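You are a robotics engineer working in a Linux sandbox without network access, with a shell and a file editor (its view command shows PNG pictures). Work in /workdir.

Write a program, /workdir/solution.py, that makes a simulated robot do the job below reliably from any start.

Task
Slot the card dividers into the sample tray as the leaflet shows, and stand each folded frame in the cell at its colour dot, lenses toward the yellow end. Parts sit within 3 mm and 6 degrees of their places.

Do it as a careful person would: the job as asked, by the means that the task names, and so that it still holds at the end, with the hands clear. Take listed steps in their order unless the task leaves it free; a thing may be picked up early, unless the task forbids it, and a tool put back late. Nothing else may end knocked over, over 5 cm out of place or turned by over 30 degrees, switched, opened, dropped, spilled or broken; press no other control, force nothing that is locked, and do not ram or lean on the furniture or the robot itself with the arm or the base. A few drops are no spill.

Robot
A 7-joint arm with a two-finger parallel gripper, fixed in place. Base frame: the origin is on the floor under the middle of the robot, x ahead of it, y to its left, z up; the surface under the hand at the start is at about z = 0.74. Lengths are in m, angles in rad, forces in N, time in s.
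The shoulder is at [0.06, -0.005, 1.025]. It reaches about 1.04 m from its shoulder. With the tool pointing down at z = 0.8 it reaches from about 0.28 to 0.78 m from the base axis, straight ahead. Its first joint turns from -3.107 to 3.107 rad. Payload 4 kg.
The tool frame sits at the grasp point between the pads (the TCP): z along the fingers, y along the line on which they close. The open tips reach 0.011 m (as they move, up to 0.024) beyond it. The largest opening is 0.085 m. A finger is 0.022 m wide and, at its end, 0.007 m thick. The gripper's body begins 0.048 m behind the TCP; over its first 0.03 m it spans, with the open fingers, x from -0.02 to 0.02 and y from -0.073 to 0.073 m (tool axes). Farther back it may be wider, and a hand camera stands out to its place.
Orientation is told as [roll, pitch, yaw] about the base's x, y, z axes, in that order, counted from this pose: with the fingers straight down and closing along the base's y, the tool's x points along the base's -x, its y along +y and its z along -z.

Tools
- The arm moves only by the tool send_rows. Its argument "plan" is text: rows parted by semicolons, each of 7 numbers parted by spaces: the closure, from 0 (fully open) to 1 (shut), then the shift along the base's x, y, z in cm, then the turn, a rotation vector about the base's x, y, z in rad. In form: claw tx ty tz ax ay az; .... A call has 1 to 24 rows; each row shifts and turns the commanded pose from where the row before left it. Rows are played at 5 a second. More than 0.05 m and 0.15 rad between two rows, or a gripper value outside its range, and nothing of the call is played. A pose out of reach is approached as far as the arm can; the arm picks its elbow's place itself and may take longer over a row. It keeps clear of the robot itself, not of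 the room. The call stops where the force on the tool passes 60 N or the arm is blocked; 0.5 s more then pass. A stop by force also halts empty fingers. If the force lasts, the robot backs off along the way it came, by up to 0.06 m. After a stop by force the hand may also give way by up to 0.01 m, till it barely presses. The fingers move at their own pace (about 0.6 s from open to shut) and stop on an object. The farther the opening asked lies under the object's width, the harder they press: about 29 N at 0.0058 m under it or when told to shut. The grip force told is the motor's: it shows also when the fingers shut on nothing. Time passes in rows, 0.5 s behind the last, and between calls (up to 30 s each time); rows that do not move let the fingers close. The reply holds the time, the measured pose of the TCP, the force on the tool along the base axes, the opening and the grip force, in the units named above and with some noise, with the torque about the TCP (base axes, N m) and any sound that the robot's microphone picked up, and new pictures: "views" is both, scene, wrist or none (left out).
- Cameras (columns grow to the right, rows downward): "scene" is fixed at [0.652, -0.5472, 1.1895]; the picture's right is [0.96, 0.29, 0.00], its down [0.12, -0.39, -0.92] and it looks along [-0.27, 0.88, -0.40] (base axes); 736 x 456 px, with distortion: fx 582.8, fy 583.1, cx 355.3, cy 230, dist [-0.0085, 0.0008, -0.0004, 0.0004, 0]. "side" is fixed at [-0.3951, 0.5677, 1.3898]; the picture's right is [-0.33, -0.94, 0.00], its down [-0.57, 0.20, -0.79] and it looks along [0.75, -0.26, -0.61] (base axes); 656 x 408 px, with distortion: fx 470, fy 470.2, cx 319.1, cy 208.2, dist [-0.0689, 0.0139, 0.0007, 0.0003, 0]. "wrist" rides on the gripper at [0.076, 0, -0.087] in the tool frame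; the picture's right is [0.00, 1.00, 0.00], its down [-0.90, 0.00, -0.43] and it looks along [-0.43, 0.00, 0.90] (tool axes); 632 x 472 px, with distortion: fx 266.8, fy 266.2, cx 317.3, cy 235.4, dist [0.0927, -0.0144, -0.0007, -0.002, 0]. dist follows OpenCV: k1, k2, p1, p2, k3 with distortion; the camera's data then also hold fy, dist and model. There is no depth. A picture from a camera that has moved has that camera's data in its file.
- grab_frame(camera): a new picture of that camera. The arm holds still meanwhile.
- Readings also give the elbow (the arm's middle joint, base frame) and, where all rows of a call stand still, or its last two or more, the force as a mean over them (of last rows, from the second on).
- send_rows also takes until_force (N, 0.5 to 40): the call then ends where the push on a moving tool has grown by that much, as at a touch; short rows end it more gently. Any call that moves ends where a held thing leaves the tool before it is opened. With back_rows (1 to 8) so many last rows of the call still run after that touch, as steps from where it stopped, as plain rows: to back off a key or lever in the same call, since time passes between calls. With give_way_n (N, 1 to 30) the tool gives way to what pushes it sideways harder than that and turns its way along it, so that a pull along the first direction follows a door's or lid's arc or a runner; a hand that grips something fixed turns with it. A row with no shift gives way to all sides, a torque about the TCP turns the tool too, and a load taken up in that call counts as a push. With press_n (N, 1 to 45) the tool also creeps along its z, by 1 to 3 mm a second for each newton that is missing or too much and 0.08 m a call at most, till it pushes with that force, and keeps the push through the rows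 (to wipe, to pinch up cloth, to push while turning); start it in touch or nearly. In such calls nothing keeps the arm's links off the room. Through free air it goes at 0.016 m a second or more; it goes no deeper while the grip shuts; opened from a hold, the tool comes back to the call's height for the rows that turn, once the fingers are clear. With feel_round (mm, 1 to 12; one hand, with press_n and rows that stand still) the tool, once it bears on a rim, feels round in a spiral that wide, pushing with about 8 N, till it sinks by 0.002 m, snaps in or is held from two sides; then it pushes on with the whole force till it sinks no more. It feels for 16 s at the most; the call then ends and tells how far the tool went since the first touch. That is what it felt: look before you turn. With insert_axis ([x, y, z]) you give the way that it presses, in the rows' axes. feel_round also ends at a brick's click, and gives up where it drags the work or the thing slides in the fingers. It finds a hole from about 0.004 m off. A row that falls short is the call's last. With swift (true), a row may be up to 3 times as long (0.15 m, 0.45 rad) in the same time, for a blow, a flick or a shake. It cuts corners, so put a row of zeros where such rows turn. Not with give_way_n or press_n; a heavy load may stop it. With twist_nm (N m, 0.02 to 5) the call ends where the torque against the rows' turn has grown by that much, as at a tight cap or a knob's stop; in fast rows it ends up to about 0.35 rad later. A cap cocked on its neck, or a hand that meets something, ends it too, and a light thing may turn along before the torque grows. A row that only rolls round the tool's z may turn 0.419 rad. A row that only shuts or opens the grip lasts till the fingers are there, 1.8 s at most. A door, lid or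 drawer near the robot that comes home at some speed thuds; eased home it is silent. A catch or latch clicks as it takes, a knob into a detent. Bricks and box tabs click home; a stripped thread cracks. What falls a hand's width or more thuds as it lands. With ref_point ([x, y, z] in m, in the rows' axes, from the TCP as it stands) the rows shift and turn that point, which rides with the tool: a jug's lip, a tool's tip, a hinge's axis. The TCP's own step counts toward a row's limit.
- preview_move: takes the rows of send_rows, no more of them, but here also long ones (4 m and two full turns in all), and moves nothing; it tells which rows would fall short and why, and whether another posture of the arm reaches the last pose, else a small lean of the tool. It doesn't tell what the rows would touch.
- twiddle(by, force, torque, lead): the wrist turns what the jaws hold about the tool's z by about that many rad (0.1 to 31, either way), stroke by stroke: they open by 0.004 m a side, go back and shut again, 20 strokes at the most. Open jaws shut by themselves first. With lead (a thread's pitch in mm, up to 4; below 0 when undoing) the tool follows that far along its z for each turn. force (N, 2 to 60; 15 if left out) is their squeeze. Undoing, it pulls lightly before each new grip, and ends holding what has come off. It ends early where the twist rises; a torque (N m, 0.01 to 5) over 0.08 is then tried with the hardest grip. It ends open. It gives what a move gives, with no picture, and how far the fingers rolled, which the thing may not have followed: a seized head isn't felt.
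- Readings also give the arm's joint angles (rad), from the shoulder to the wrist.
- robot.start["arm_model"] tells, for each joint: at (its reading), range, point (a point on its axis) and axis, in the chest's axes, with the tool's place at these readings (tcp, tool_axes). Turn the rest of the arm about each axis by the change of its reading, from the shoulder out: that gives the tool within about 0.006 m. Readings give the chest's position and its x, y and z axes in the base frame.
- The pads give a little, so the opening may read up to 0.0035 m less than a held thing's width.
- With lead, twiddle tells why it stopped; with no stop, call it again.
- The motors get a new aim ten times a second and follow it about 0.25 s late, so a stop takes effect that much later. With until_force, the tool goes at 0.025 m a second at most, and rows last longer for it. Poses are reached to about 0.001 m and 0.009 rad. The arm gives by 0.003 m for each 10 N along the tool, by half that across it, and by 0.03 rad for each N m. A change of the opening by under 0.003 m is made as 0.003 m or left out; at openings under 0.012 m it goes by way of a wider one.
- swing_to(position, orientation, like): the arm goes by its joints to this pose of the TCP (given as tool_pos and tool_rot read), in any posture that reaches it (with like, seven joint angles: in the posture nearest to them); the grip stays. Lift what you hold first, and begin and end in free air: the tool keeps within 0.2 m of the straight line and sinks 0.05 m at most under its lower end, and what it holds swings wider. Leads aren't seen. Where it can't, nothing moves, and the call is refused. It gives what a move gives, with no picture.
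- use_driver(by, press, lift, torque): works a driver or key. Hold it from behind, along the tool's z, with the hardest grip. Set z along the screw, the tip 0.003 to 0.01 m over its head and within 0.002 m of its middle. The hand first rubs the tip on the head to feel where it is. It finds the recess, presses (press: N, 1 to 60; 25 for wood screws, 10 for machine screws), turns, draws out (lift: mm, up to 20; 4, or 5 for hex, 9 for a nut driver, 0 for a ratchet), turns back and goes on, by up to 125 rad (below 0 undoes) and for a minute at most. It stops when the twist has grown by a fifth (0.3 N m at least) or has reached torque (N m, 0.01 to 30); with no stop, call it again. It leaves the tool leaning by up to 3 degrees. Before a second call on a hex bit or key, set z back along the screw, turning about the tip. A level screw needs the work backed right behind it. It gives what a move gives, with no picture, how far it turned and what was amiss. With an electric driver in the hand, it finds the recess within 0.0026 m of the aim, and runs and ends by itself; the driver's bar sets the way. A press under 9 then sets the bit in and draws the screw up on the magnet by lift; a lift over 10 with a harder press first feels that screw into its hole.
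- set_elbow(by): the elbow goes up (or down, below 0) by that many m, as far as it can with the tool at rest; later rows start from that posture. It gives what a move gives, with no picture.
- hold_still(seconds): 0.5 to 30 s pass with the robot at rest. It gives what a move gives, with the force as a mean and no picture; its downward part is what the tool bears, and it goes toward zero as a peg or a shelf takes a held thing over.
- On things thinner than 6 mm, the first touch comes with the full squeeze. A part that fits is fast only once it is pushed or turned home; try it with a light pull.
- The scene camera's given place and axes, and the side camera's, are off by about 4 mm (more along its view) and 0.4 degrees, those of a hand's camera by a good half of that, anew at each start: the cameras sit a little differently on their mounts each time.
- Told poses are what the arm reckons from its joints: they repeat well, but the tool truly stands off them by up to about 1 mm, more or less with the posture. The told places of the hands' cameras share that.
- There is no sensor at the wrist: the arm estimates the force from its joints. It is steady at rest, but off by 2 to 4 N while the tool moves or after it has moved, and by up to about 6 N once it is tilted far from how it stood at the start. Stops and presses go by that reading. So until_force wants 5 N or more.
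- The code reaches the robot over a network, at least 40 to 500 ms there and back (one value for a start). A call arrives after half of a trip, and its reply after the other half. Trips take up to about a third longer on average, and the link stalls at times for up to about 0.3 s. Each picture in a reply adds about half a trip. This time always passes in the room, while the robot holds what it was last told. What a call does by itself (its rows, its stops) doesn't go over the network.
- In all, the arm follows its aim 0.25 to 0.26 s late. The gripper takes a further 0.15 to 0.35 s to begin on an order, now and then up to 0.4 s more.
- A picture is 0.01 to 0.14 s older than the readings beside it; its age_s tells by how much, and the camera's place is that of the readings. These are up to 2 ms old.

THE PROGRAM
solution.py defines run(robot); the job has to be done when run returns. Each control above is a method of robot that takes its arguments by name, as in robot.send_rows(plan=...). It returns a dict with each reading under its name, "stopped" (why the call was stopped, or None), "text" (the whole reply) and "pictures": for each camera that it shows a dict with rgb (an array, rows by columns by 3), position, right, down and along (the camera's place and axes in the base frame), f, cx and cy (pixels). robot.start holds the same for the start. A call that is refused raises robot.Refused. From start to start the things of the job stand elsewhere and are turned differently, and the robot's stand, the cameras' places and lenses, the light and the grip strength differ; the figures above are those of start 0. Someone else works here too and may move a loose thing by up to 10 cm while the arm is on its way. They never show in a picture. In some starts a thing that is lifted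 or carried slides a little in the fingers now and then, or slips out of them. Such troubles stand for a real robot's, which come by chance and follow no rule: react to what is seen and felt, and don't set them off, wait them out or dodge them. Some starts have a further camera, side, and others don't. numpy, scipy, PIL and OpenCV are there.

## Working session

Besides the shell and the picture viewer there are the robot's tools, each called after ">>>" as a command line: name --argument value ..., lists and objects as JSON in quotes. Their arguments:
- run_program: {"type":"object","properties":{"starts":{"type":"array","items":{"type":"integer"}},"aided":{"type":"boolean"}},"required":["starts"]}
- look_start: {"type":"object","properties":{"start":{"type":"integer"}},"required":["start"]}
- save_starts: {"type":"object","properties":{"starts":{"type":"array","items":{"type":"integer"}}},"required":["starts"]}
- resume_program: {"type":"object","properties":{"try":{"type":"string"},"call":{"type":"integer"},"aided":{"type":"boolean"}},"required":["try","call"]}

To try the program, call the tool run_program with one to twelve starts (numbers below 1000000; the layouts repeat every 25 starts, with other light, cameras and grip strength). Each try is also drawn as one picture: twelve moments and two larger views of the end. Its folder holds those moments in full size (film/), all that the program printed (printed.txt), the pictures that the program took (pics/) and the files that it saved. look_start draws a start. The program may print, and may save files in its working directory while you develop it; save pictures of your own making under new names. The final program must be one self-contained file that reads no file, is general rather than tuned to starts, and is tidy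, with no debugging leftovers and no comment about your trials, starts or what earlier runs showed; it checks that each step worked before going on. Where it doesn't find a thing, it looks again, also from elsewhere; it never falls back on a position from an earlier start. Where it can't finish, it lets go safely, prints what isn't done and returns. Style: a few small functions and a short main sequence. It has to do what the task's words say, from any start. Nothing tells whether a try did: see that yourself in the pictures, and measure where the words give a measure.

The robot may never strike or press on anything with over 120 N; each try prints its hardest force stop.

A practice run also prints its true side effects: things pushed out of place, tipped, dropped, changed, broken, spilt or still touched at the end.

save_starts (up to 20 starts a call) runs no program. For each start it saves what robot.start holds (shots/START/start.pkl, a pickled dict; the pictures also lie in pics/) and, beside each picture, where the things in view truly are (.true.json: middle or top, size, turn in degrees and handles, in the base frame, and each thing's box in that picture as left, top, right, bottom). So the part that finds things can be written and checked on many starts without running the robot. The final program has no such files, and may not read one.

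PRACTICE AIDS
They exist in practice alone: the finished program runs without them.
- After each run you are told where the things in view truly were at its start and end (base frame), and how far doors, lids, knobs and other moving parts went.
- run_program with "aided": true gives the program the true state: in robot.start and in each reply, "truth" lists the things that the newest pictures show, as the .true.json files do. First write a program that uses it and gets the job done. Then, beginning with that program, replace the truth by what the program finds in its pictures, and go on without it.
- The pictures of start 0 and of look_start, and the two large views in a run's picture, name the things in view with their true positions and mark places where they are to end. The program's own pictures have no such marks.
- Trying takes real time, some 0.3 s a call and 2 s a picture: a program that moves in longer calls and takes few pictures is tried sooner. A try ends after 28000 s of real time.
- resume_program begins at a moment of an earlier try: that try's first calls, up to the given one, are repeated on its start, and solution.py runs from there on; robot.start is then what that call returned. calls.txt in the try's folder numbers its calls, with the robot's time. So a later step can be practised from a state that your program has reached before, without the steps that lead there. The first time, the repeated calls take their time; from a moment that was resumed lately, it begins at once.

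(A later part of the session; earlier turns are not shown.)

```bash
cd /workdir; cat src/f_room.py src/f_stray.py src/g_cards.py
```

```text
# ---------------------------------------------------------------- room for the fingers and for a sliding card

# The tip and the back of a finger, with its links and the gripper's body behind it.
WEDGE = MM * np.array([(x * wide, out, up) for x in np.linspace(-1, 1, 9) for wide, out, up in [(11, 0, 0)] + [
    (11 if up < 35 else 19 if up < 90 else 45, np.clip(2.5 + 0.55 * up, 8, 54), up) for up in range(0, 150, 3)]])


def clearance(points, scene):
    """How near points come to the bench or to a thing on it."""
    gap = points[:, 2].min() - TABLE
    for shape, T in scene:
        own = apply(inv(T), points)
        gap = min(gap, *(np.maximum(low - own, own - high).max(1).min() for low, high, _ in shape.boxes))
    return gap


def has_room(hand, openings, scene):
    """Whether the hand is clear of everything at each of the openings."""
    return all(clearance(apply(hand, (WEDGE + [0, opening / 2, -tip_depth(opening)]) * [1, side, 1]), scene) > 1.5 * MM
               for opening in openings for side in (1, -1))


def heights(points, scene):
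    """The height of the topmost thing at each point."""
    top = np.full(points.shape[:-1], TABLE)
    for shape, T in scene:
        own = apply(inv(T), points)[..., :2]
        for low, high, _ in shape.boxes:
            top = np.maximum(top, (T[2, 3] + high[2]) * ((own > low[:2]) & (own < high[:2])).all(-1))
    return top


def level(T):
    return pose(*T[:3, 3], yaw_of(T))


def slide(card, stops, scene):
    """The poses of a lying card as it slides from stop to stop and off things, or none where it runs into one."""
    along = np.arange(2 * MM - card.half, card.half - 2 * MM, 1.8 * MM)
    face, slopes = np.stack(np.meshgrid(along, [-12 * MM, 0, 12 * MM], 0), -1), np.linspace(-0.4, 0.4, 161)
    places, poses, underside = [level(stops[0])], [], np.inf
    for T in stops[1:]:
        start, whole = places[-1], pose_step(inv(places[-1]) @ level(T))
        count = int((norm(whole[:2]) + card.half * abs(whole[5])) / (4 * MM)) + 1
        places += [start @ step_pose(whole * (k + 1) / count) for k in range(count)]
    for T, top in zip(places, heights(np.array([apply(T, face) for T in places]), scene).max(1)[..., 0]):
        if (top > underside + 2.5 * MM).any():
            return None
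        middles = (top - slopes[:, None] * along).max(1)
        z, slope = middles.min(), slopes[middles.argmin()]
        underside = z + slope * along
        poses.append(pose(*T[:2, 3], z + MM, yaw_of(T), -np.arctan(slope)))
    return poses


# ---------------------------------------------------------------- a card that has fallen

FLAT = pose(0, CARD_HEIGHT / 2, roll=np.pi / 2)         # a lying card, about its centre
FOOT_UP = CENTRE @ pose(roll=np.pi) @ inv(CENTRE)
SPANS = 60 * MM, 0.0                                    # of fingers that push a card: side by side, or shut

# The hand in a card's axes, the opening to come with, and how far shutting rolls the card about its foot.
Pinch = namedtuple("Pinch", "pose opening roll cost")
# The fingers' opening, the hand's poses from where it comes down, and whether it slides on what is there.
Push = namedtuple("Push", "opening hands grazing")


def pinches(card):
    """Ways to take a card by its faces, reaching over its top edge."""
    for x, roll, depth, lean in product(np.linspace(-1, 1, 15) * (card.half - 2 * MM), np.radians(range(-50, 51, 5)),
                                        (12 * MM, 8 * MM, 4 * MM), (0, -1, 1)):
        opening, pitch = max(13 * MM, 2 * CARD_HEIGHT * abs(np.sin(roll)) + 8 * MM), lean * 0.04 / (card.half + abs(x))
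        hand = pose(x, roll=roll) @ pose(z=CARD_HEIGHT * np.cos(roll) - depth, pitch=pitch) @ pose(z=tip_depth(opening))
        yield Pinch(hand, opening, roll, 2 * abs(roll) - 100 * depth + 0.4 * abs(lean) + 0.5 * abs(x) / card.half)


class Stray:
    """Picks up a fallen card. It is only ever taken by its faces, so it may have to be slid or stood up first."""

    def __init__(self, bench, card, near):
        self.bench, self.arm, self.card, self.near = bench, bench.arm, card, near
        self.pinches, self.views, self.scene = list(pinches(card)), [], []

    def find(self):
        """Looks at the place from three sides; where no card shows there, from higher up and farther round."""
        self.scene, high = self.bench.obstacles(), False
        for _ in range(4):
            guess, self.views = pose(*(self.near @ CENTRE)[:2, 3], TABLE + 0.015, yaw_of(self.near)), []
            azimuth, radius = polar(guess)[:2]
            for turn in np.array([1.7, 0, -1.7]) * (1 if polar(self.arm.aim)[3] > 0 else -1):
                self.arm.travel(from_polar(azimuth + 0.1 * turn * high, min(radius, 0.62), TABLE + 0.17 + 0.15 * high, turn))
                self.views.append(self.arm.look())
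            found = fit_loose_card(self.views, self.card, guess, self.scene, FAR_FLUNG if high else DROPPED)
            there = found.share > 0.55 and found.count > 100
            self.near = found.pose if there else self.near
            if there and not high:
                return self.near
            high = not there
        raise Trouble("the fallen card was not found")

    def best_pinch(self, T):
        """The best pinch that has room, with the card's pose for it and whether that has the foot for its top."""
        options, poses = [], np.array([pinch.pose for pinch in self.pinches])
        tips = np.array([[(0, side * (pinch.opening / 2 + 8 * MM), -tip_depth(pinch.opening), 1) for side in (1, -1)]
                         for pinch in self.pinches]) @ poses.transpose(0, 2, 1)
        for by_foot, flip in product((False, True), FLIPS):
            P = T @ (FOOT_UP if by_foot else pose()) @ flip
            hands, ends, cost = P @ poses, apply(P, tips[..., :3]), 2 * by_foot + effort(P)
            likely = (hands[:, 2, 2] > 0.55) & (ends[..., 2] > heights(ends, self.scene) + 1.5 * MM).all(1)
            options += [(cost + pinch.cost, P, pinch, by_foot) for pinch in compress(self.pinches, likely)]
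        for _, P, pinch, by_foot in sorted(options, key=lambda option: option[0]):
            hand = P @ pinch.pose
            if stretch(hand) < REACH and has_room(hand, (pinch.opening, pinch.opening / 2, 2 * MM), self.scene):
                return P, pinch, by_foot
        return None

    def take(self, T, pinch):
        """Comes in along the fingers after a close look, and shuts them; gives the card's pose in the hand."""
        arm, back = self.arm, pose(z=0.03)
        arm.open_to(pinch.opening)
        arm.travel(T @ pinch.pose @ back)
        found = fit([*self.views, arm.look()], self.card, T, self.scene, TUMBLED, (5, 3, 2))
        arm.trim(found.pose @ pinch.pose @ back, FINE)
        arm.touch(arm.aim @ inv(back))
        arm.grip(1 * MM, 5 * MM)
        return inv(arm.hand) @ found.pose @ pose(roll=pinch.roll)

    def pushing(self, opening, stops, grazing):
        """A push through stops, where the fingers' lower front edge is to be with y ahead; none without room."""
        def hand(T, yaw):
            plumb = T @ pose(0, -front, tip_depth(opening), yaw)
            lean = plumb if opening else leaned(plumb, TIP)
            return raised(lean, abs(lean[2, :2]) @ [11 * MM, 8 * MM])

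        front, yaws = (11 * MM, (np.pi / 2, -np.pi / 2)) if opening else (8 * MM, (0, np.pi))
        hands = min(([hand(T, yaw) for T in stops] for yaw in yaws), key=lambda hands: effort(hands[0]))
        way = [start @ step_pose(share * pose_step(inv(start) @ end))
               for start, end in zip(hands, hands[1:]) for share in np.linspace(0, 1, 5)]
        if all(effort(T) < 1.5 and has_room(raised(T, 2 * MM), [opening], self.scene) for T in way):
            return Push(opening, hands, grazing)
        return None

    def lengthwise(self, path):
        """A push on the card's end that takes it along a path, or none."""
        ahead = np.sign((inv(path[0]) @ path[-1])[0, 3])
        end = level(path[0] @ pose(-ahead * self.card.half)) @ pose(yaw=-ahead * np.pi / 2)
        stops = [end @ pose(0, -5 * MM), end @ pose(0, norm((path[-1] - path[0])[:2, 3]))]
        under = heights(apply(stops[0], np.array([[0, -2, 0], [0, -14, 0]]) * MM), self.scene).max() - end[2, 3]
        return self.pushing(0.0, [raised(T, max(under, -5 * MM)) for T in stops], under > -7 * MM)

    def walls(self, flat):
        """The foot of each wall that faces a lying card, with y pointing into it, and the wall's height."""
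        sides = [(self.bench.poses["tray"] @ flip, -0.03, 0.03, RAIL - 5 * MM, FLOOR, WALL) for flip in FLIPS]
        for name, yaw in product(self.bench.cards, np.arange(4) * np.pi / 2):
            own = apply(pose(yaw=-yaw), SHAPES[name].points)
            (left, front, _), (right, _, top) = own.min(0), own.max(0)
            sides.append((self.bench.poses[name] @ pose(yaw=yaw), left, right, front, 0, top))
        for T, left, right, front, foot, height in sides:
            own = inv(T) @ flat
            if left + 0.02 < own[0, 3] < right - 0.02 and own[1, 3] < front and abs(own[0, 0]) > 0.65:
                yield T @ pose(own[0, 3], front, foot), height

    def standing_up(self, flat, wall, height):
        """A push that sweeps the card to a wall and lifts its near edge on an arc till it leans there, or none."""
        own = inv(wall) @ flat
        path = slide(self.card, [flat, wall @ pose(0, -15.5 * MM, yaw=np.pi * (own[0, 0] < 0))], self.scene)
        leaning = wall @ pose(0, -0.47 * height - MM, roll=np.radians(-25))
        if not path or abs(path[-1][2, 3] - wall[2, 3]) > 2 * MM or not self.best_pinch(leaning):
            return None
        arc = [(2.5 * MM + 2 * MM * t - CARD_HEIGHT * np.cos(t), CARD_HEIGHT * np.sin(t)) for t in np.radians(range(0, 51, 10))]
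        for opening in SPANS:
            behind = own[1, 3] - (CARD_HEIGHT / 2 + (opening / 2 + 11 * MM) * abs(own[1, 0])) / abs(own[0, 0]) - 3 * MM
            stops = [(behind, 0), *arc, (-4 * MM, 27 * MM), (9 * MM, 27 * MM)]
            push = self.pushing(opening, [wall @ pose(0, y, z) for y, z in stops], True)
            if push:
                return push
        return None

    def plan(self, T):
        """The push that gets the card to where it overhangs enough, or on its way to lean at a wall."""
        flat, options = (T if T[2, 1] > 0 else T @ FLIPS[1]) @ inv(FLAT), []
        for by in np.arange(-12, 13) * 0.015:
            path = slide(self.card, [flat, level(flat) @ pose(by)], self.scene) if by else [flat]
            first = path and by and self.lengthwise(path)
            if first or not by:
                options += [(abs(by), path[-1], first, None)] * bool(by) + [
                    (0.1 + 2 * abs(by) + norm((wall - path[-1])[:2, 3]) + 0.15 * ((inv(wall) @ path[-1])[0, 0] < 0),
                     path[-1], first, (wall, height)) for wall, height in self.walls(path[-1])]
        for _, end, first, wall in sorted(options, key=lambda option: option[0]):
            then = self.standing_up(end, *wall) if wall else self.best_pinch(end @ FLAT)
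            if then:
                self.near = (end if first else wall[0]) @ FLAT
                return first or then
        raise Trouble("the fallen card lies out of the fingers' reach")

    def shift(self, push):
        """Comes down beside the card, feeling for what lies under it, and pushes."""
        arm, start = self.arm, push.hands[0]
        arm.open_to(push.opening)
        arm.travel(raised(start, 0.035))
        arm.trim(raised(start, 0.035), np.array([0.7, 0.7, 1.2, 5, 8, 12]) * MM)
        arm.feel(raised(arm.aim, -0.035 - 4 * MM * push.grazing))
        if arm.hand[2, 3] > start[2, 3] + 4 * MM:
            raise Trouble("something was in the way")
        off = pose(*(arm.aim - start)[:3, 3] - [0, 0, 0.8 * MM])
        arm.line(*[off @ hand for hand in push.hands], step=4 * MM, until_force=20)
        arm.lift(0.03)


# ---------------------------------------------------------------- the dividers

IN_SLOT = np.array([3, 2, 0.3, 3, 2, 8]) * MM
IN_FINGERS = np.array([0.05, 2, 0.5, 5, 5, 10]) * MM
UNSEATED = np.array([2, 1, 10, 30, 60, 5]) * MM


class Divider:
    """A card that goes from its holder into one of the tray's seats (its ways round in the same slots)."""

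    def __init__(self, bench, name, card, holder, seats):
        self.bench, self.arm, self.name = bench, bench.arm, name
        self.card, self.half, self.holder, self.seats = card, card.half, holder, seats
        self.seat, self.held, self.stray = seats[0], None, None

    def grip(self, pitch=0.0, tips=11.5 * MM):
        """The hand in the card's frame, where the camera looks straight down on the card's end."""
        return pose(87 * MM - self.half, 0, tips + 11 * MM * np.sin(pitch), pitch=pitch) @ pose(z=TIP)

    def choose(self, places):
        """The easiest of the places to take the card at, with a grip that also suits a seat."""
        tray = self.bench.locate("tray")
        options = product(places, np.radians(range(0, 26, 2)), self.seats)
        T, pitch, self.seat = min(options, key=lambda o: effort(raised(o[0] @ self.grip(o[1]), 0.02))
                                  + effort(tray @ o[2] @ self.grip(o[1])) + 3 * o[1])
        return T, self.grip(pitch)

    def pinch(self, T, grip):
        """Takes the standing card by its faces."""
        self.arm.trim(leaned(T @ grip, TIP))
        self.arm.grip(1 * MM, 4 * MM)
        self.held = inv(self.arm.hand) @ T

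    def take(self):
        """Takes the next card from the holder."""
        bench, arm, left = self.bench, self.arm, self.bench.cards[self.holder]
        holder = bench.locate(self.holder)
        T, grip = self.choose([holder @ left[0][1] @ flip for flip in FLIPS])
        arm.open_to(20 * MM)
        bench.visit(self.holder, raised(inv(holder) @ T @ grip, 0.07))
        T = bench.poses[self.holder] @ inv(holder) @ T
        arm.trim(leaned(raised(T @ grip, 0.025)))
        found = fit([arm.look()], self.card, T, bench.scene(self.holder)[:1], IN_SLOT, (5, 3, 2))
        if found.share > 0.5:
            self.pinch(slid(T, found.pose), grip)
        else:
            self.stray = Stray(bench, self.card, T)
        left.pop(0)

    def recover(self):
        """Gets the fallen card back into the fingers, top edge up."""
        for _ in range(5):
            T = self.stray.find()
            way = self.stray.best_pinch(T)
            if way is None:
                self.stray.shift(self.stray.plan(T))
                continue
            self.held = self.stray.take(*way[:2])
            self.arm.lift(0.06)
            if not way[2]:
                return self.regrip()
            self.turn_over()
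        raise Trouble("the fallen card could not be picked up")

    def turn_over(self):
        """Lays a card that is held by its foot across the tray, where its top edge can be reached."""
        arm, tray = self.arm, self.bench.locate("tray")
        places = [tray @ pose(self.seat[0, 3] + 15 * MM, 0, 0.05, side * np.pi / 2, roll=-side * np.pi / 4) for side in (1, -1)]
        T = min(places, key=lambda T: effort(T @ inv(self.held)) + stretch(T @ inv(self.held)))
        arm.travel(T @ inv(self.held))
        arm.feel(raised(arm.aim, -0.033))
        arm.release()
        self.stray.near, self.held = T, None

    def regrip(self):
        """Stands the held card on the long holder, and moves the loosened fingers along it to the usual grip."""
        bench, arm = self.bench, self.arm
        holder = bench.locate("long holder")
        T, grip = self.choose([holder @ pose(z=HOLDER_TOP) @ flip for flip in FLIPS])
        bench.visit("long holder", raised(inv(holder) @ T @ inv(self.held), 0.05), (self.card, self.held))
        T = bench.poses["long holder"] @ inv(holder) @ T
        arm.trim(raised(T @ inv(self.held), 0.025))
        arm.feel(raised(arm.aim, -0.035))
        arm.open_to(13 * MM)
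        arm.line(T @ grip, step=0.01)
        self.pinch(T, grip)

    def in_hand(self, view, held, reaches):
        """Measures how the card sits in the fingers: by its sides, then by where its top edge ends."""
        T = fit([view], self.card, view.hand @ held, self.bench.scene("tray"), IN_FINGERS, reaches).pose
        along = np.arange(14, -14, -0.1) * MM
        top = np.array([[x - self.half, 0, CARD_HEIGHT] for x in along])
        colours = sample(view.rgb, view.project(apply(T, top))[None])[0]
        change = norm(colours[8:] - colours[:-8], axis=1)
        first = np.argmax(change > 25)
        return inv(view.hand) @ T @ pose(along[4 + first + change[first:first + 10].argmax()] if first else 0)

    def tilted(self, along, z):
        """The card over its seat, with the end under the camera that high and the other end higher."""
        return pose(along - self.half, 0, z, pitch=np.radians(-2)) @ pose(self.half)

    def insert(self):
        """Lines the held card up with its seat, lowers it in and lets go."""
        bench, arm, card, seat, held = self.bench, self.arm, self.card, self.seat, self.held
        way = [pose(z=CARD_HEIGHT + 4 * MM), pose(z=0.5 * MM)] if card is SHORT_CARD else [
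            self.tilted(2 * MM, WALL + 5 * MM), self.tilted(2 * MM, 10 * MM), self.tilted(-1.5 * MM, 10 * MM),
            pose(-1.5 * MM, 0, 8 * MM)]
        view = bench.visit("tray", pose(0, -0.7 * seat[1, 3]) @ seat @ pose(0.022, 0, 0.06) @ inv(held), (card, held))
        for reaches in ((14, 8, 4, 2), (3, 2)):
            held = self.in_hand(view, held, reaches)
            over = leaned(bench.poses["tray"] @ seat @ way[0] @ inv(held), -held[2, 3])
            if len(reaches) > 2:
                arm.line(over)
                view = arm.look()
                if not bench.measure("tray", view, [(card, view.hand @ held)]):
                    raise Trouble("the tray did not show where it was")
        arm.trim(over, np.array([0.35, 0.65, 1.2, 12, 6, 5]) * MM)
        home = bench.poses["tray"] @ seat
        arm.feel(*[home @ T @ inv(home @ way[0]) @ arm.aim for T in way[1:]])
        arm.open_to(13 * MM)
        arm.lift(0.05)

    def move(self):
        if self.held is not None:
            self.stray, self.held = Stray(self.bench, self.card, self.arm.held_at @ self.held), None
        if self.stray is None:
            self.take()
        if self.stray is not None:
            self.recover()
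        self.arm.lift(0.05)
        self.insert()

    def is_home(self):
        """Looks at the seat from its side, for a card with both ends down."""
        bench, seat = self.bench, self.seat
        view = bench.visit("tray", bench.easiest("tray", [seat @ pose(z=0.1, yaw=yaw) for yaw in (np.pi / 2, -np.pi / 2)]))
        home = bench.poses["tray"] @ seat
        guesses = [pose(z=(a + b) / 2, pitch=(a - b) / 2 / self.half) for a in (0, 15 * MM) for b in (0, 15 * MM)]
        found = best(fit([view], self.card, home @ guess, bench.scene("tray"), UNSEATED, (6, 4, 2)) for guess in guesses)
        ends = apply(inv(home) @ found.pose, np.array([[-1, 0, 0], [1, 0, 0]]) * self.half)
        if found.share < 0.55 or found.count < 40 or abs(ends[:, 2]).max() > 3.5 * MM:
            return False
        bench.cards["tray"].append((self.card, seat))
        return True


def dividers(bench):
    """The long dividers go in first, and the short ones across them."""
    return [Divider(bench, f"long divider {n + 1}", LONG_CARD, "long holder", [pose(0, y, FLOOR, np.pi)])
            for n, y in enumerate((RAIL, -RAIL))] + [
            Divider(bench, f"short divider {n + 1}", SHORT_CARD, "short holder",
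                    [pose((n - 2) * PITCH, 0, FLOOR, yaw) for yaw in (np.pi / 2, -np.pi / 2)]) for n in range(5)]
```

```bash
cd /workdir; cat src/h_frames.py src/z_main.py; cat dev/aid.py; cat dev/x_cdrop.py
```

```text
# ---------------------------------------------------------------- the frames

LOOSE = np.array([5, 3, 3, 200, 100, 120]) * MM
IN_CELL = np.array([6, 6, 0.5, 2, 2, 100]) * MM

# The hand in a frame's axes, the opening to come with, and how the frame rests when it is set down.
Grip = namedtuple("Grip", "pose opening rest")


def bridge_grip(T, target):
    """For a standing frame: one finger before the bridge and one behind the temples, as upright as reach allows."""
    def hand(flip, pitch, roll):
        return MIDDLE @ pose(roll=roll) @ pose(yaw=flip, pitch=pitch) @ pose(z=TIP - 9 * MM)

    options = [(flip, pitch, roll) for flip in (0, np.pi) for pitch in np.radians(range(-28, 29, 2))
               for roll in np.radians(range(-24, 25, 3))]
    return Grip(hand(*min(options, key=lambda o: effort(T @ hand(*o)) + 2.5 * o[1] ** 2 + 5 * o[2] ** 2
                          + min(1.5, effort(target @ hand(*o[:2], 0))))), 33 * MM, STANDING)


def fallen_grip(T):
    """For a fallen frame: across a lens, leaning so that it can be set upright; out of reach, by both temples."""
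    hand = pose(-34.6 * MM, -7 * MM, 20.5 * MM, np.pi / 2, np.radians(74)) @ pose(11 * MM, 0, 18.3 * MM)
    if stretch(T @ hand @ pose(z=0.03)) < REACH:
        return Grip(hand, 63 * MM, STANDING)
    hands = [MIDDLE @ pose(roll=-np.pi / 2) @ pose(z=TIP - 3 * MM) @ flip for flip in FLIPS]
    return Grip(inv(T) @ leaned(min((T @ hand for hand in hands), key=effort), TIP - 8 * MM), 16 * MM, FACE_DOWN)


class Frame:
    """A frame that goes into the cell at its dot, with its lenses toward the yellow end."""

    def __init__(self, bench, colour, index):
        self.bench, self.arm, self.colour, self.name = bench, bench.arm, colour, f"{colour} frame"
        self.cell = pose((index - 2.5) * PITCH - 7.3 * MM, 0, FLOOR, -np.pi / 2)
        self.off = None

    def pinch(self, T, grip, lift):
        """Comes down on the frame along the fingers and takes it; gives its pose in the hand."""
        arm, hand = self.arm, leaned(T @ grip.pose, TIP)
        over = leaned(hand @ pose(z=0.03), TIP)
        arm.open_to(grip.opening)
        arm.travel(over)
        arm.trim(over, FINE)
        arm.touch(hand @ inv(over) @ arm.aim)
        arm.grip(grip.opening - 15 * MM, grip.opening - 2 * MM)
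        held = inv(arm.hand) @ T
        arm.lift(lift)
        return held

    def in_hand(self, view, held, scene):
        """Measures how the frame sits in the fingers, which may have set it square to them."""
        found = fit_frame(view, FRAMES[self.colour], view.hand @ held, scene, LOOSE)
        return inv(view.hand) @ found.pose if found.share > 0.4 else held

    def take(self, target):
        """Takes the frame from where it stands or lies; gives its pose in the hand, and the grip."""
        bench, arm = self.bench, self.arm
        for _ in range(3):
            T = bench.locate(self.colour)
            grip = bridge_grip(T, target) if upright(T) else fallen_grip(T)
            arm.travel(min((raised(T @ grip.pose @ pose(0.03, y), 0.06) for y in (0.055, -0.055)), key=stretch))
            if bench.measure(self.colour, arm.look()) and upright(bench.poses[self.colour]) == upright(T):
                held = self.pinch(bench.poses[self.colour], grip, 0.06)
                return self.in_hand(arm.look(), held, ()), grip
        raise Trouble("it did not show where it was")

    def set_down(self, T, held, height):
        """Lowers the held frame from a height until it rests, and lets go; held by a lens, it lands rims first."""
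        lean = pose(roll=np.radians(4) * (abs(held[1, 0]) > 0.5))
        self.arm.trim(raised(T @ lean @ inv(held), height), FINE)
        self.arm.touch(raised(self.arm.aim, -height - 1 * MM))
        self.arm.release()
        self.bench.poses[self.colour] = T

    def carry(self, held):
        """Carries the held frame into its cell."""
        bench = self.bench
        view = bench.visit("tray", raised(self.cell @ inv(held), 0.045))
        self.set_down(bench.poses["tray"] @ self.cell, self.in_hand(view, held, bench.scene("tray")), 0.033)

    def stage(self, held, rest):
        """Sets the held frame on the empty short holder, with the hand over the edge, to take it afresh."""
        bench, arm, holder = self.bench, self.arm, self.bench.locate("short holder")
        others = [T for colour, T in bench.poses.items() if colour in FRAMES and colour != self.colour]
        if bench.cards["short holder"] or any(on_holder(T, holder) for T in others):
            raise Trouble("there is no free place to set it down")
        places = [holder @ pose(z=HOLDER_TOP, yaw=yaw) @ pose(0, 25 * MM) @ rest for yaw in np.radians(range(0, 360, 3))]
        T = min(places, key=lambda T: effort(raised(T @ inv(held), 0.045)) + abs(polar(T @ inv(held))[3]))
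        arm.travel(raised(T @ inv(held), 0.045))
        self.set_down(T, self.in_hand(arm.look(), held, bench.scene("short holder")), 0.033)

    def move(self):
        target = self.bench.locate("tray") @ self.cell
        if self.off is not None:
            grip = bridge_grip(target, target)._replace(opening=31 * MM)
            return self.set_down(target, self.pinch(target @ self.off, grip, 5 * MM), 5 * MM)
        for _ in range(4):
            held, grip = self.take(target)
            if upright(held) and stretch(raised(target @ inv(held), 0.033)) < REACH + 5 * MM:
                return self.carry(held)
            self.stage(held, grip.rest)
        return None

    def is_home(self):
        """Looks into the cell; keeps how far off the frame is, if it stands there."""
        bench, self.off = self.bench, None
        stances = [self.cell @ MIDDLE @ pose(yaw=yaw) @ pose(0.025, 0, 0.075) for yaw in (np.pi / 2, -np.pi / 2)]
        view = bench.visit("tray", bench.easiest("tray", stances))
        target = bench.poses["tray"] @ self.cell
        found = fit_frame(view, FRAMES[self.colour], target, bench.scene("tray"), IN_CELL)
        if found.share < 0.45:
            return False
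        self.off = inv(target) @ slid(target, found.pose)
        return norm(self.off[:2, 3]) < 1.8 * MM and abs(yaw_of(self.off)) < np.radians(3)


# ---------------------------------------------------------------- the job

def attempt(arm, step):
    """Runs a step; gives its result, or else backs off and gives what went wrong."""
    try:
        return step(), None
    except (Trouble, arm.robot.Refused) as trouble:
        with suppress(Trouble, arm.robot.Refused):
            arm.back_off()
        return None, str(trouble)


def place(arm, parts):
    """Moves the parts in turn until each is seen at its place; gives the reasons for those that never are."""
    undone = dict.fromkeys(parts)
    for _ in range(6):
        for part in list(undone):
            undone[part] = attempt(arm, part.move)[1] or "it does not sit at its place"
            if attempt(arm, part.is_home)[0]:
                del undone[part]
    return undone


def run(robot):
    arm = Arm(robot)
    bench = Bench(arm)
    if all(attempt(arm, bench.get_ready)[1] for _ in range(3)):
        print("Not done: nothing is placed, as the tray was not made out.")
        return
    frames = [Frame(bench, colour, index) for index, colour in enumerate(bench.dots)]
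    undone = {}
    for parts in [[divider] for divider in dividers(bench)] + [frames]:
        undone |= dict.fromkeys(parts, "it has to wait for a divider") if undone else place(arm, parts)
    if not undone:
        undone = place(arm, [frame for frame in frames if not attempt(arm, frame.is_home)[0]])
    attempt(arm, lambda: arm.lift(0.1))
    for part, reason in undone.items():
        print(f"Not done: {part.name}: {reason}.")

# ================= development harness
import pickle,sys,traceback
np.set_printoptions(suppress=True,linewidth=200,precision=2)
def show(T): return np.r_[T[:3,3]*1000,np.degrees(Rotation.from_matrix(T[:3,:3]).as_euler('xyz'))]
LOG=[]; SPY=None
def P(*a): LOG.append(' '.join(str(x) for x in (SPY.n,len(SPY.log)-1,*a)))
def stack(): return '/'.join(f.name for f in traceback.extract_stack() if f.name in WATCH)
WATCH=set('survey locate get_ready visit take pinch insert inspect is_home in_hand carry stage set_down trim touch feel grip open_to lift travel back_off release shift recover find drag stand_up regrip turn_over'.split())
class Spy:
    def __init__(s,robot):
        s.r=robot; s.start=robot.start; s.Refused=robot.Refused; s.log=[]; s.truth={}; s.last=robot.start; s.note(robot.start); s.n=0; s.now=[]; s.moves=[]; s.parts=[]
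    def note(s,r):
        for t in r.get('truth') or []:
            if 'centre' in t and 'size' in t:
                for k in list(s.truth):
                    if k[0]==t['name'] and norm(np.subtract(k[1],t['centre']))<.012: del s.truth[k]
                s.truth[(t['name'],tuple(t['centre']))]=t
    def get(s,n): return [t for t in s.truth.values() if t['name']==n]
    def grab_frame(s,**k):
        r=s.r.grab_frame(**k); s.note(r); s.n+=1; s.now=r.get('truth') or []
        p=dict(r['pictures'][k['camera']]); p['rgb']=cv2.imencode('.png',p['rgb'])[1]
        s.log.append(dict(tag=stack(),pic=p,width=s.last['grip_width'],truth=r.get('truth'),call=s.n,cam=k['camera']))
        return r
    def __getattr__(s,name):
        def f(**k):
            r=getattr(s.r,name)(**k); s.n+=1
            if 'grip_width' in r:
                s.last=r; tag=stack()
                s.moves.append((s.n,tag,{k:r[k] for k in ('time_s','tool_pos','tool_rot','contact_force','grip_width','grasp_force','stopped','joint angles')}))
                if 'short' in r['text']: P(tag,'SHORT',r['text'][:330].replace('\n',' '),r['joint angles'])
                if r['stopped'] or tag.endswith('insert/feel') or tag.endswith('touch') or tag.endswith('shift') or tag.endswith('feel') or tag.endswith('grip/open_to') or 'sound' in r['text'] or 'thud' in r['text']:
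                    P(tag,'z %.1f F %s w %.1f %s'%(1000*(r['tool_pos'][2]-TABLE),r['contact_force'],r['grip_width']*1000,str(r['stopped'])[:110]),r.get('sound',''))
            return r
        return f
def tpose(t):
    T=pose(*t['centre'][:2],TABLE,np.radians(t['yaw']))
    if t['name']=='sample tray': T=T@pose(.004,.007)
    if t['name']=='short divider holder': T=T@pose(yaw=np.pi/2)
    if 'card' in t['name']: T=raised(T,t['foot_top_z'][0]-TABLE)
    if t['name']=='sample frame':
        T=raised(T,t['foot_top_z'][0]-TABLE)
        if t['tilt']>80 and t['foot_top_z'][1]-t['foot_top_z'][0]<.016: T=T@FACE_DOWN
    return T
NAMES={id(TRAY):('tray','sample tray'),id(LONG_CARD):('lcard','long card divider'),id(SHORT_CARD):('scard','short card divider'),id(LONG_HOLDER):('lhold','long divider holder'),id(SHORT_HOLDER):('shold','short divider holder'),**{id(w):(c,'sample frame') for c,w in FRAMES.items()}}
_fit=fit; _best=best; _ff=fit_frame; QUIET=[0]
def note(shape,T,f):
    nm,tn=NAMES.get(id(shape),('?','?'))
    c=[t for t in SPY.now if t['name']==tn]; e=''
    if c:
        t=min(c,key=lambda t:norm((tpose(t)-f.pose)[:3,3])); d=show(inv(f.pose)@tpose(t)); e='true %.1f %.1f %.1f yaw %.1f tilt %d'%(*d[:3],(d[5]+90)%180-90,t['tilt'])
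        if 'card' in nm:
            C=f.pose@CENTRE; t=min(c,key=lambda t:norm(t['centre']-C[:3,3])); e='true %s yaw %.1f tilt %.0f/%d'%(apply(inv(C),np.array(t['centre']))/MM,(t['yaw']-np.degrees(yaw_of(C))+90)%180-90,np.degrees(np.arccos(min(1,C[2,2]))),t['tilt'])
    SPY.log[-1].setdefault('fits',[]).append((nm,T,f.pose,f.share,f.ends,f.count))
    P(stack(),nm,'%.2f %.2f %d'%f[1:],'d',show(inv(T)@f.pose),e)
def fit(views,shape,T,*a,**k):
    f=_fit(views,shape,T,*a,**k)
    if not QUIET[0] and not stack().endswith('locate'): note(shape,T,f)
    return f
def fit_frame(view,frame,T,*a):
    QUIET[0]=1; f=_ff(view,frame,T,*a); QUIET[0]=0; note(frame,T,f); return f
_flc=fit_loose_card
def fit_loose_card(views,card,T,*a):
    QUIET[0]=1; f=_flc(views,card,T,*a); QUIET[0]=0; note(card,T@inv(CENTRE),f)
    print('FOUND %.2f %d'%(f.share,f.count),show(inv(BENCH_.poses['tray'])@f.pose@CENTRE).round().astype(int),LOG[-1].split('true')[-1]); return f
def _log(cls,name,what):
    f=getattr(cls,name)
    def g(self,*a): print(name.upper(),what(self,*a)); return f(self,*a)
    setattr(cls,name,g)
_log(Stray,'take',lambda s,T,p:'x %.0f roll %.0f open %.0f cost %.2f'%(p.pose[0,3]/MM,np.degrees(p.roll),p.opening/MM,p.cost)+str(polar(T@p.pose)))
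_log(Stray,'shift',lambda s,p:('STAND' if len(p.hands)>2 else 'ALONG',round(p.opening/MM),bool(p.grazing),*[show(inv(BENCH_.poses['tray'])@h)[:3].round().astype(int).tolist() for h in (p.hands[0],p.hands[1])]))
_log(Divider,'turn_over',lambda s:'')
_print=print
def print(*a): P('PRINT',*a); _print(SPY.n,len(SPY.log)-1,*a)
_Bench=Bench.__init__
def _init(self,arm):
    global BENCH_; BENCH_=self; _Bench(self,arm)
Bench.__init__=_init
_spot=spot
def spot(views):
    QUIET[0]=1; r=_spot(views); QUIET[0]=0; P('SPOT',{k:list(map(int,show(T))) for k,T in r.items()})
    if SPY.n>32 or len(r)<10: print('SEARCH',stack(),len(r),[k for k,T in r.items() if not upright(T)])
    return r
_ti=Trouble.__init__
def _tinit(self,m): _ti(self,m); print('TROUBLE',stack(),m)
Trouble.__init__=_tinit
def _wrap(cls):
    mv,ih=cls.move,cls.is_home
    def move(self): P('MOVE',self.name); SPY.parts.append(self.name); return mv(self)
    def is_home(self):
        r=ih(self); (print if getattr(self,'stray',None) and r else P)('HOME',self.name,r); return r
    cls.move,cls.is_home=move,is_home
_wrap(Divider); _wrap(Frame)
_stage=Frame.stage
def _st(self,*a): print('STAGE',self.name); return _stage(self,*a)
Frame.stage=_st
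_run=run
def run(robot):
    global SPY; SPY=Spy(robot)
    try: _run(SPY)
    finally:
        for t in SPY.now:
            if t.get('tilt',0)>12: _print('TILTED',t['name'],t['centre'],t['yaw'],t['tilt'],t['foot_top_z'])
        _print('again',[n for i,n in enumerate(SPY.parts) if n in SPY.parts[:i]],'dots',BENCH_.dots==list(FRAMES),'pics',len(SPY.log),'calls',SPY.n,'time',SPY.last['time_s'])
        open('log.txt','w').write('\n'.join(LOG)+'\n')
        pickle.dump(dict(log=SPY.log,truth=list(SPY.truth.values()),mount=BENCH_.arm.mount,moves=SPY.moves,start=SPY.start.get('truth'),poses=BENCH_.poses),open('log.pkl','wb'))

# lets each card go once on its way (practice only)
_insert = Divider.insert; DROPPED_ = set(); SEED = 0; CHANCE = 1.0
def insert(d):
    arm, bench = d.arm, d.bench
    lots = np.random.default_rng(int(abs(bench.poses['tray'][0,3])*1e3) + 1000 * len(DROPPED_) + 77777 * SEED)
    if d.name in DROPPED_: return _insert(d)
    DROPPED_.add(d.name)
    if lots.random() > CHANCE: return _insert(d)
    way = []; arm.play = lambda poses, **k: way.extend(poses) or True
    arm.travel(bench.poses['tray'] @ pose(0, -0.7 * d.seat[1, 3]) @ d.seat @ pose(0.022, 0, 0.06) @ inv(d.held)); del arm.play
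    k = lots.integers(1, len(way) + 1); arm.play(way[:max(0, k - 8)]); way = (way + way[-1:] * 3)[max(0, k - 8):k + 2]; rows = []
    for n, T in enumerate(way):
        turn = Rotation.from_matrix(T[:3, :3] @ arm.aim[:3, :3].T).as_rotvec()
        rows.append(" ".join(f"{v:.5f}" for v in (1 if n < len(way) - 4 else .93, *100 * (T - arm.aim)[:3, 3], *turn))); arm.aim = T
    arm.readings = arm.robot.send_rows(plan="; ".join(rows)); arm.aim = arm.held_at = arm.hand; arm.taken_at = None; arm.claw = .93
    raise Trouble("DROP " + d.name)
Divider.insert = insert
def _run(robot):
    arm = Arm(robot); bench = Bench(arm); bench.get_ready()
    for d in dividers(bench):
        undone = place(arm, [d])
        if undone: print('UNDONE', d.name, undone[d]); break
_place = place
def place(arm, parts):
    undone = dict.fromkeys(parts)
    for _ in range(3):
        for part in list(undone):
            undone[part] = attempt(arm, part.move)[1] or "it does not sit at its place"
            if attempt(arm, part.is_home)[0]: del undone[part]
    return undone
```

```bash
cd /workdir; cat runs/025_start1/printed.txt | cut -c1-220; echo ------; cat runs/025_start2/printed.txt | cut -c1-220
```

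```text
38 14 TROUBLE insert DROP long divider 1
47 18 FOUND 0.98 505 [ -12 -237   18   -2    0 -161]  [ 0.23 -0.15 -0.31] yaw 0.4 tilt 2/0
47 18 TAKE x 0 roll 0 open 13 cost -1.20[ 0.84  0.36  0.78 -1.53  0.   -0.03]
79 23 HOME long divider 1 True
88 25 TROUBLE insert DROP long divider 2
97 29 FOUND 0.93 621 [ -21 -199   27    0    0 -165]  [-0.09 -0.54 -0.05] yaw 0.2 tilt 0/0
97 29 TAKE x 0 roll 0 open 13 cost -1.20[ 0.84  0.4   0.79  1.55 -0.    0.  ]
128 34 HOME long divider 2 True
139 36 TROUBLE insert DROP short divider 1
148 40 FOUND 0.99 540 [-183  -54    2  -90    0  -86]  [ 0.27  1.29 -0.68] yaw 0.5 tilt 90/90
148 40 SHIFT ('STAND', 60, True, [-213, -54, 19], [-196, -54, 19])
162 43 FOUND 0.99 568 [-177  -53    2   92    0  -89]  [-0.19 -1.19  0.89] yaw 0.4 tilt 92/90
162 43 SHIFT ('STAND', 60, True, [-205, -53, 19], [-196, -53, 19])
175 46 FOUND 1.00 441 [-171  -53    2   93    0  -90]  [ 0.1  -0.82  0.38] yaw 0.1 tilt 93/90
175 46 SHIFT ('ALONG', 0, False, [-171, -150, 40], [-171, -130, 40])
189 49 FOUND 0.99 472 [-172  -52    2   90    0  -90]  [ 0.28 -1.04  0.25] yaw 0.2 tilt 90/90
189 49 SHIFT ('ALONG', 0, False, [-171, -149, 40], [-172, -129, 40])
202 52 FOUND 0.99 472 [-171  -52    2   90    0  -90]  [ 0.23 -1.05  0.38] yaw 0.1 tilt 90/90
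202 52 SHIFT ('ALONG', 0, False, [-171, -149, 40], [-171, -129, 40])
210 52 TROUBLE recover the fallen card could not be picked up
219 56 FOUND 0.99 478 [-175  -52    2   90    0  -90]  [ 0.23 -0.73  0.17] yaw 0.2 tilt 90/90
219 56 SHIFT ('STAND', 60, True, [-203, -52, 19], [-196, -52, 19])
234 59 FOUND 0.99 556 [-174  -52    2   91    0  -90]  [ 0.48 -1.19  0.94] yaw -0.2 tilt 91/90
234 59 SHIFT ('STAND', 60, True, [-202, -52, 19], [-196, -52, 19])
248 62 FOUND 0.99 443 [-173  -52    2   93    0  -90]  [ 0.48 -0.73  0.81] yaw -0.2 tilt 93/90
248 62 SHIFT ('STAND', 60, True, [-201, -52, 19], [-196, -52, 19])
263 65 FOUND 0.99 460 [-172  -53    2   91    0  -90]  [ 0.04 -0.88  1.11] yaw -0.3 tilt 91/90
263 65 SHIFT ('STAND', 60, True, [-201, -53, 19], [-196, -53, 19])
277 68 FOUND 1.00 441 [-171  -53    2   94    0  -90]  [ 0.23 -0.63  0.83] yaw -0.4 tilt 94/90
277 68 SHIFT ('ALONG', 0, False, [-170, -150, 40], [-170, -130, 40])
285 68 TROUBLE recover the fallen card could not be picked up
288 69 UNDONE short divider 1 the fallen card could not be picked up
TILTED short card divider [0.373, 0.498, 0.741] 32.0 90 [0.74, 0.742]
again ['long divider 1', 'long divider 2', 'short divider 1', 'short divider 1'] dots True pics 70 calls 288 time 606.3
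------
38 14 TROUBLE insert DROP long divider 1
47 18 FOUND 0.92 519 [ -41 -210   19   -8    0  173]  [ 1.62  0.78 -1.35] yaw -0.4 tilt 8/6
47 18 TAKE x 0 roll 0 open 13 cost -1.20[ 0.67  0.43  0.79 -1.53 -0.   -0.13]
81 26 FOUND 0.87 543 [  1  75  27  -1  -4 180]  [ 1.16  0.53 -0.7 ] yaw -0.0 tilt 4/3
81 26 TAKE x 21 roll 0 open 13 cost -1.13[ 0.7   0.72  0.79 -1.45 -0.06 -0.02]
112 31 UNDONE long divider 1 it does not sit at its place
again ['long divider 1', 'long divider 1'] dots True pics 32 calls 112 time 226.4
```

```bash
cd /workdir; cat runs/025_start2/log.txt | cut -c1-200 | sed -n 1,200p
```

```text
21 8 SPOT {'tray': [568, 395, 740, 0, 0, -42], 'long holder': [412, 281, 740, 0, 0, 130], 'short holder': [332, 589, 740, 0, 0, -138], 'tin': [213, 495, 740, 0, 0, 29], 'brown': [876, 87, 740, 0, 0, 6
27 11 get_ready tray 0.99 0.97 638 d [-0.04 -0.04 -0.23 -0.04  0.   -0.01] true 0.2 0.2 0.1 yaw -0.3 tilt 0
27 11 get_ready tray 0.98 0.96 713 d [ 0.09  0.03  0.15  0.    0.01 -0.  ] true 0.0 0.1 -0.3 yaw -0.3 tilt 0
27 11 get_ready tray 0.98 0.95 640 d [-0.06  0.02 -0.03  0.04  0.   -0.01] true 0.2 0.1 -0.1 yaw -0.3 tilt 0
27 11 SPOT {'tray': [570, 394, 740, 0, 0, -42], 'long holder': [414, 280, 740, 0, 0, 130], 'short holder': [335, 588, 740, 0, 0, -138], 'tin': [216, 495, 740, 0, 0, 29], 'brown': [876, 85, 740, 0, 0, 
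29 12 get_ready/visit tray 0.99 0.97 464 d [-0.67  0.16  0.56 -0.09 -0.07  0.04] true 0.8 -0.0 -0.6 yaw -0.3 tilt 0
29 12 get_ready/visit tray 0.99 0.97 464 d [-0.67  0.16  0.56 -0.09 -0.07  0.04] true 0.8 -0.0 -0.6 yaw -0.3 tilt 0
29 12 MOVE long divider 1
32 13 take/visit lhold 1.00 1.00 100 d [ 0.23  0.82  0.17 -0.    0.01 -0.03] true 0.3 -0.2 -0.2 yaw -0.5 tilt 0
32 13 take/visit lhold 1.00 1.00 100 d [ 0.23  0.82  0.17 -0.    0.01 -0.03] true 0.3 -0.2 -0.2 yaw -0.5 tilt 0
34 14 take lcard 0.93 1.00 166 d [ 0.37  0.08  0.05 -0.    0.01  0.01] true [ 0.55 -0.09 -0.05] yaw -0.5 tilt 0/0
36 14 take/pinch/grip/open_to z 41.9 F [-0.6, 0.1, 2.2] w 2.4 None 
38 14 PRINT TROUBLE insert DROP long divider 1
41 15 is_home/is_home/visit tray 0.95 0.94 380 d [ 1.11 -0.31  0.38 -0.1  -0.01 -0.01] true -0.3 0.3 -0.4 yaw -0.3 tilt 0
41 15 is_home/is_home/visit tray 0.95 0.94 381 d [ 1.11 -0.3   0.39 -0.1  -0.01 -0.01] true -0.3 0.3 -0.4 yaw -0.3 tilt 0
41 15 is_home/is_home lcard 0.07 0.33 20 d [-2.29  1.01 -2.77 -0.56  0.55  0.2 ] true [ 38.82 245.41   5.56] yaw -7.5 tilt 1/0
41 15 is_home/is_home lcard 0.05 0.60 24 d [-2.6   1.16 -5.6   0.    1.63  0.23] true [ 39.37 245.42  -2.62] yaw -7.6 tilt 1/0
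41 15 is_home/is_home lcard 0.03 0.60 14 d [ 0.38 -0.28 -1.6   0.24 -0.78 -0.02] true [ 35.1  247.06  -5.59] yaw -7.3 tilt 2/0
41 15 is_home/is_home lcard 0.03 0.20 16 d [-2.43  0.92 -7.13 -1.06  0.5   0.2 ] true [ 39.05 245.52  -2.97] yaw -7.5 tilt 1/0
41 15 HOME long divider 1 False
41 15 MOVE long divider 1
47 18 recover/find lcard 0.92 1.00 519 d [-35.71   0.64   4.55  -7.51  -0.12  -6.71] true [ 1.62  0.78 -1.35] yaw -0.4 tilt 8/6
47 18 PRINT FOUND 0.92 519 [ -41 -210   19   -8    0  173]  [ 1.62  0.78 -1.35] yaw -0.4 tilt 8/6
47 18 PRINT TAKE x 0 roll 0 open 13 cost -1.20[ 0.67  0.43  0.79 -1.53 -0.   -0.13]
50 19 recover/take lcard 0.76 1.00 589 d [ 0.31 -0.47 -0.74 -1.87  0.13  0.07] true [ 1.28  0.81 -0.57] yaw -0.4 tilt 9/6
52 19 recover/take/touch/feel z 48.0 F [0.2, 1.4, 0.8] w 12.7 None 
53 19 recover/take/touch z 43.8 F [0.0, 2.1, 0.7] w 12.7 None 
54 19 recover/take/grip/open_to z 43.7 F [0.4, 2.3, 0.8] w 2.9 None 
57 20 recover/regrip/visit lhold 1.00 1.00 76 d [ 2.84 -0.99  0.4  -0.    0.02 -0.12] true -0.4 0.2 -0.4 yaw -0.4 tilt 0
57 20 recover/regrip/visit lhold 1.00 1.00 76 d [ 2.84 -0.99  0.4  -0.    0.02 -0.12] true -0.4 0.2 -0.4 yaw -0.3 tilt 0
59 20 recover/regrip/feel z 53.1 F [-0.1, 0.1, 1.0] w 2.4 stopped in row 8: the force on the tool changed by as much as was asked; the commanded pose now lies on the ro 
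60 20 recover/regrip/open_to z 53.1 F [0.0, -0.1, 0.6] w 12.7 None 
63 20 recover/regrip/pinch/grip/open_to z 50.9 F [-0.1, 3.0, -0.7] w 2.4 None 
66 21 insert/insert/visit tray 0.97 0.93 377 d [-1.1  -0.46  0.5  -0.06 -0.03 -0.03] true 0.8 0.7 -0.5 yaw -0.3 tilt 0
66 21 insert/insert/visit tray 0.97 0.93 377 d [-1.1  -0.46  0.51 -0.06 -0.03 -0.03] true 0.8 0.7 -0.5 yaw -0.3 tilt 0
66 21 insert/insert/in_hand lcard 0.90 0.33 104 d [ 0.    0.54  0.12 -0.01  0.06  0.03] true [ 0.56 -0.75  0.49] yaw -0.1 tilt 0/0
68 22 insert/insert tray 0.97 0.95 156 d [-0.01 -0.54  1.11 -0.07 -0.02  0.02] true 0.8 1.3 -1.1 yaw -0.3 tilt 0
68 22 insert/insert tray 0.73 0.90 122 d [ 0.31 -0.17 -0.17  0.01  0.05 -0.06] true 0.5 0.9 0.2 yaw -0.2 tilt 0
68 22 insert/insert/in_hand lcard 0.90 1.00 103 d [0.   0.   0.03 0.   0.03 0.  ] true [-0.12 -0.77 -0.41] yaw -0.2 tilt 2/2
71 22 insert/insert/feel z 50.5 F [0.3, 0.4, 3.6] w 2.4 None 
75 23 is_home/is_home/visit tray 0.94 0.85 390 d [ 1.06  0.8   0.87 -0.19 -0.03  0.02] true -0.3 0.5 -0.9 yaw -0.3 tilt 0
75 23 is_home/is_home/visit tray 0.94 0.85 390 d [ 1.06  0.8   0.87 -0.19 -0.03  0.02] true -0.3 0.5 -0.9 yaw -0.3 tilt 0
75 23 is_home/is_home lcard 0.88 1.00 412 d [ 1.83 -0.49  9.19 -1.07 -2.51 -0.19] true [-0.99  0.53 -1.12] yaw -0.2 tilt 3/3
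75 23 is_home/is_home lcard 0.87 1.00 409 d [ 1.65 -0.51  1.67 -1.09  0.25 -0.25] true [-0.69  0.55 -1.19] yaw -0.1 tilt 3/3
75 23 is_home/is_home lcard 0.88 1.00 412 d [ 1.85 -0.51  1.85 -1.07 -5.4  -0.17] true [-1.11  0.55 -1.18] yaw -0.2 tilt 3/3
75 23 is_home/is_home lcard 0.88 1.00 411 d [ 1.75 -0.51 -5.74 -1.08 -2.58 -0.21] true [-0.9   0.55 -1.19] yaw -0.1 tilt 3/3
75 23 HOME long divider 1 False
75 23 MOVE long divider 1
81 26 recover/find lcard 0.87 0.80 543 d [ 0.77 -0.53 11.66 -0.93 -3.66 -0.31] true [ 1.16  0.53 -0.7 ] yaw -0.0 tilt 4/3
81 26 PRINT FOUND 0.87 543 [  1  75  27  -1  -4 180]  [ 1.16  0.53 -0.7 ] yaw -0.0 tilt 4/3
81 26 PRINT TAKE x 21 roll 0 open 13 cost -1.13[ 0.7   0.72  0.79 -1.45 -0.06 -0.02]
84 27 recover/take lcard 0.88 1.00 658 d [ 0.47  0.05  0.13  0.03  0.16 -0.07] true [ 0.65  0.49 -0.83] yaw 0.0 tilt 4/3
88 27 recover/take/touch/feel z 57.7 F [-0.1, 0.1, 0.4] w 12.7 None 
89 27 recover/take/touch z 53.6 F [-0.1, 1.0, 0.6] w 12.7 None 
90 27 recover/take/grip/open_to z 53.8 F [0.1, 1.0, 0.6] w 2.4 None 
93 28 recover/regrip/visit lhold 1.00 1.00 77 d [ 0.01 -0.29  0.24 -0.    0.   -0.  ] true -0.4 0.5 -0.2 yaw -0.3 tilt 0
93 28 recover/regrip/visit lhold 1.00 1.00 77 d [ 0.03 -0.28  0.24 -0.    0.   -0.  ] true -0.4 0.5 -0.2 yaw -0.3 tilt 0
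95 28 recover/regrip/feel z 53.9 F [0.8, -0.9, 0.6] w 2.4 stopped in row 8: the force on the tool changed by as much as was asked; the commanded pose now lies on the ro 
96 28 recover/regrip/open_to z 53.8 F [1.1, 0.4, 0.4] w 12.7 None 
99 28 recover/regrip/pinch/grip/open_to z 51.0 F [0.4, 2.0, -0.4] w 2.4 None 
102 29 insert/insert/visit tray 0.97 0.90 370 d [-1.04 -0.64  0.66 -0.07 -0.03 -0.02] true 0.8 1.1 -0.7 yaw -0.3 tilt 0
102 29 insert/insert/visit tray 0.97 0.90 370 d [-1.04 -0.64  0.66 -0.06 -0.03 -0.02] true 0.8 1.1 -0.7 yaw -0.3 tilt 0
102 29 insert/insert/in_hand lcard 0.91 0.33 107 d [ 0.    0.85  0.04 -0.01  0.03  0.01] true [ 0.46 -0.54  0.17] yaw -0.4 tilt 1/1
104 30 insert/insert tray 0.96 0.94 154 d [-0.06  0.15  1.   -0.07 -0.02 -0.01] true 0.8 1.0 -1.0 yaw -0.3 tilt 0
104 30 insert/insert tray 0.96 0.94 155 d [-0.06  0.15  1.   -0.07 -0.02 -0.01] true 0.8 1.0 -1.0 yaw -0.3 tilt 0
104 30 insert/insert/in_hand lcard 0.84 1.00 98 d [ 0.    0.05 -0.   -0.    0.01  0.01] true [0.01 0.16 0.67] yaw -0.3 tilt 1/1
108 30 insert/insert/feel z 50.7 F [0.3, 0.6, 3.9] w 2.9 None 
112 31 is_home/is_home/visit tray 0.94 0.85 391 d [ 1.04  0.34  0.31 -0.22 -0.03 -0.01] true -0.2 0.6 -0.3 yaw -0.3 tilt 0
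112 31 is_home/is_home/visit tray 0.94 0.85 392 d [ 1.04  0.34  0.31 -0.23 -0.03 -0.01] true -0.2 0.6 -0.3 yaw -0.3 tilt 0
112 31 is_home/is_home lcard 0.84 0.60 390 d [ 1.93 -0.47  8.39 -1.96 -2.22 -0.04] true [-1.13  0.15 -0.32] yaw -0.3 tilt 3/4
112 31 is_home/is_home lcard 0.93 1.00 436 d [ 1.25 -0.57  1.07 -2.08  0.25 -0.18] true [-0.31  0.23 -0.58] yaw -0.1 tilt 3/4
112 31 is_home/is_home lcard 0.93 1.00 437 d [ 1.67 -0.56  1.21 -2.08 -5.33 -0.07] true [-0.89  0.22 -0.56] yaw -0.2 tilt 3/4
112 31 is_home/is_home lcard 0.93 1.00 436 d [ 1.45 -0.57 -6.37 -2.08 -2.55 -0.13] true [-0.59  0.22 -0.57] yaw -0.2 tilt 3/4
112 31 HOME long divider 1 False
112 31 PRINT UNDONE long divider 1 it does not sit at its place
```

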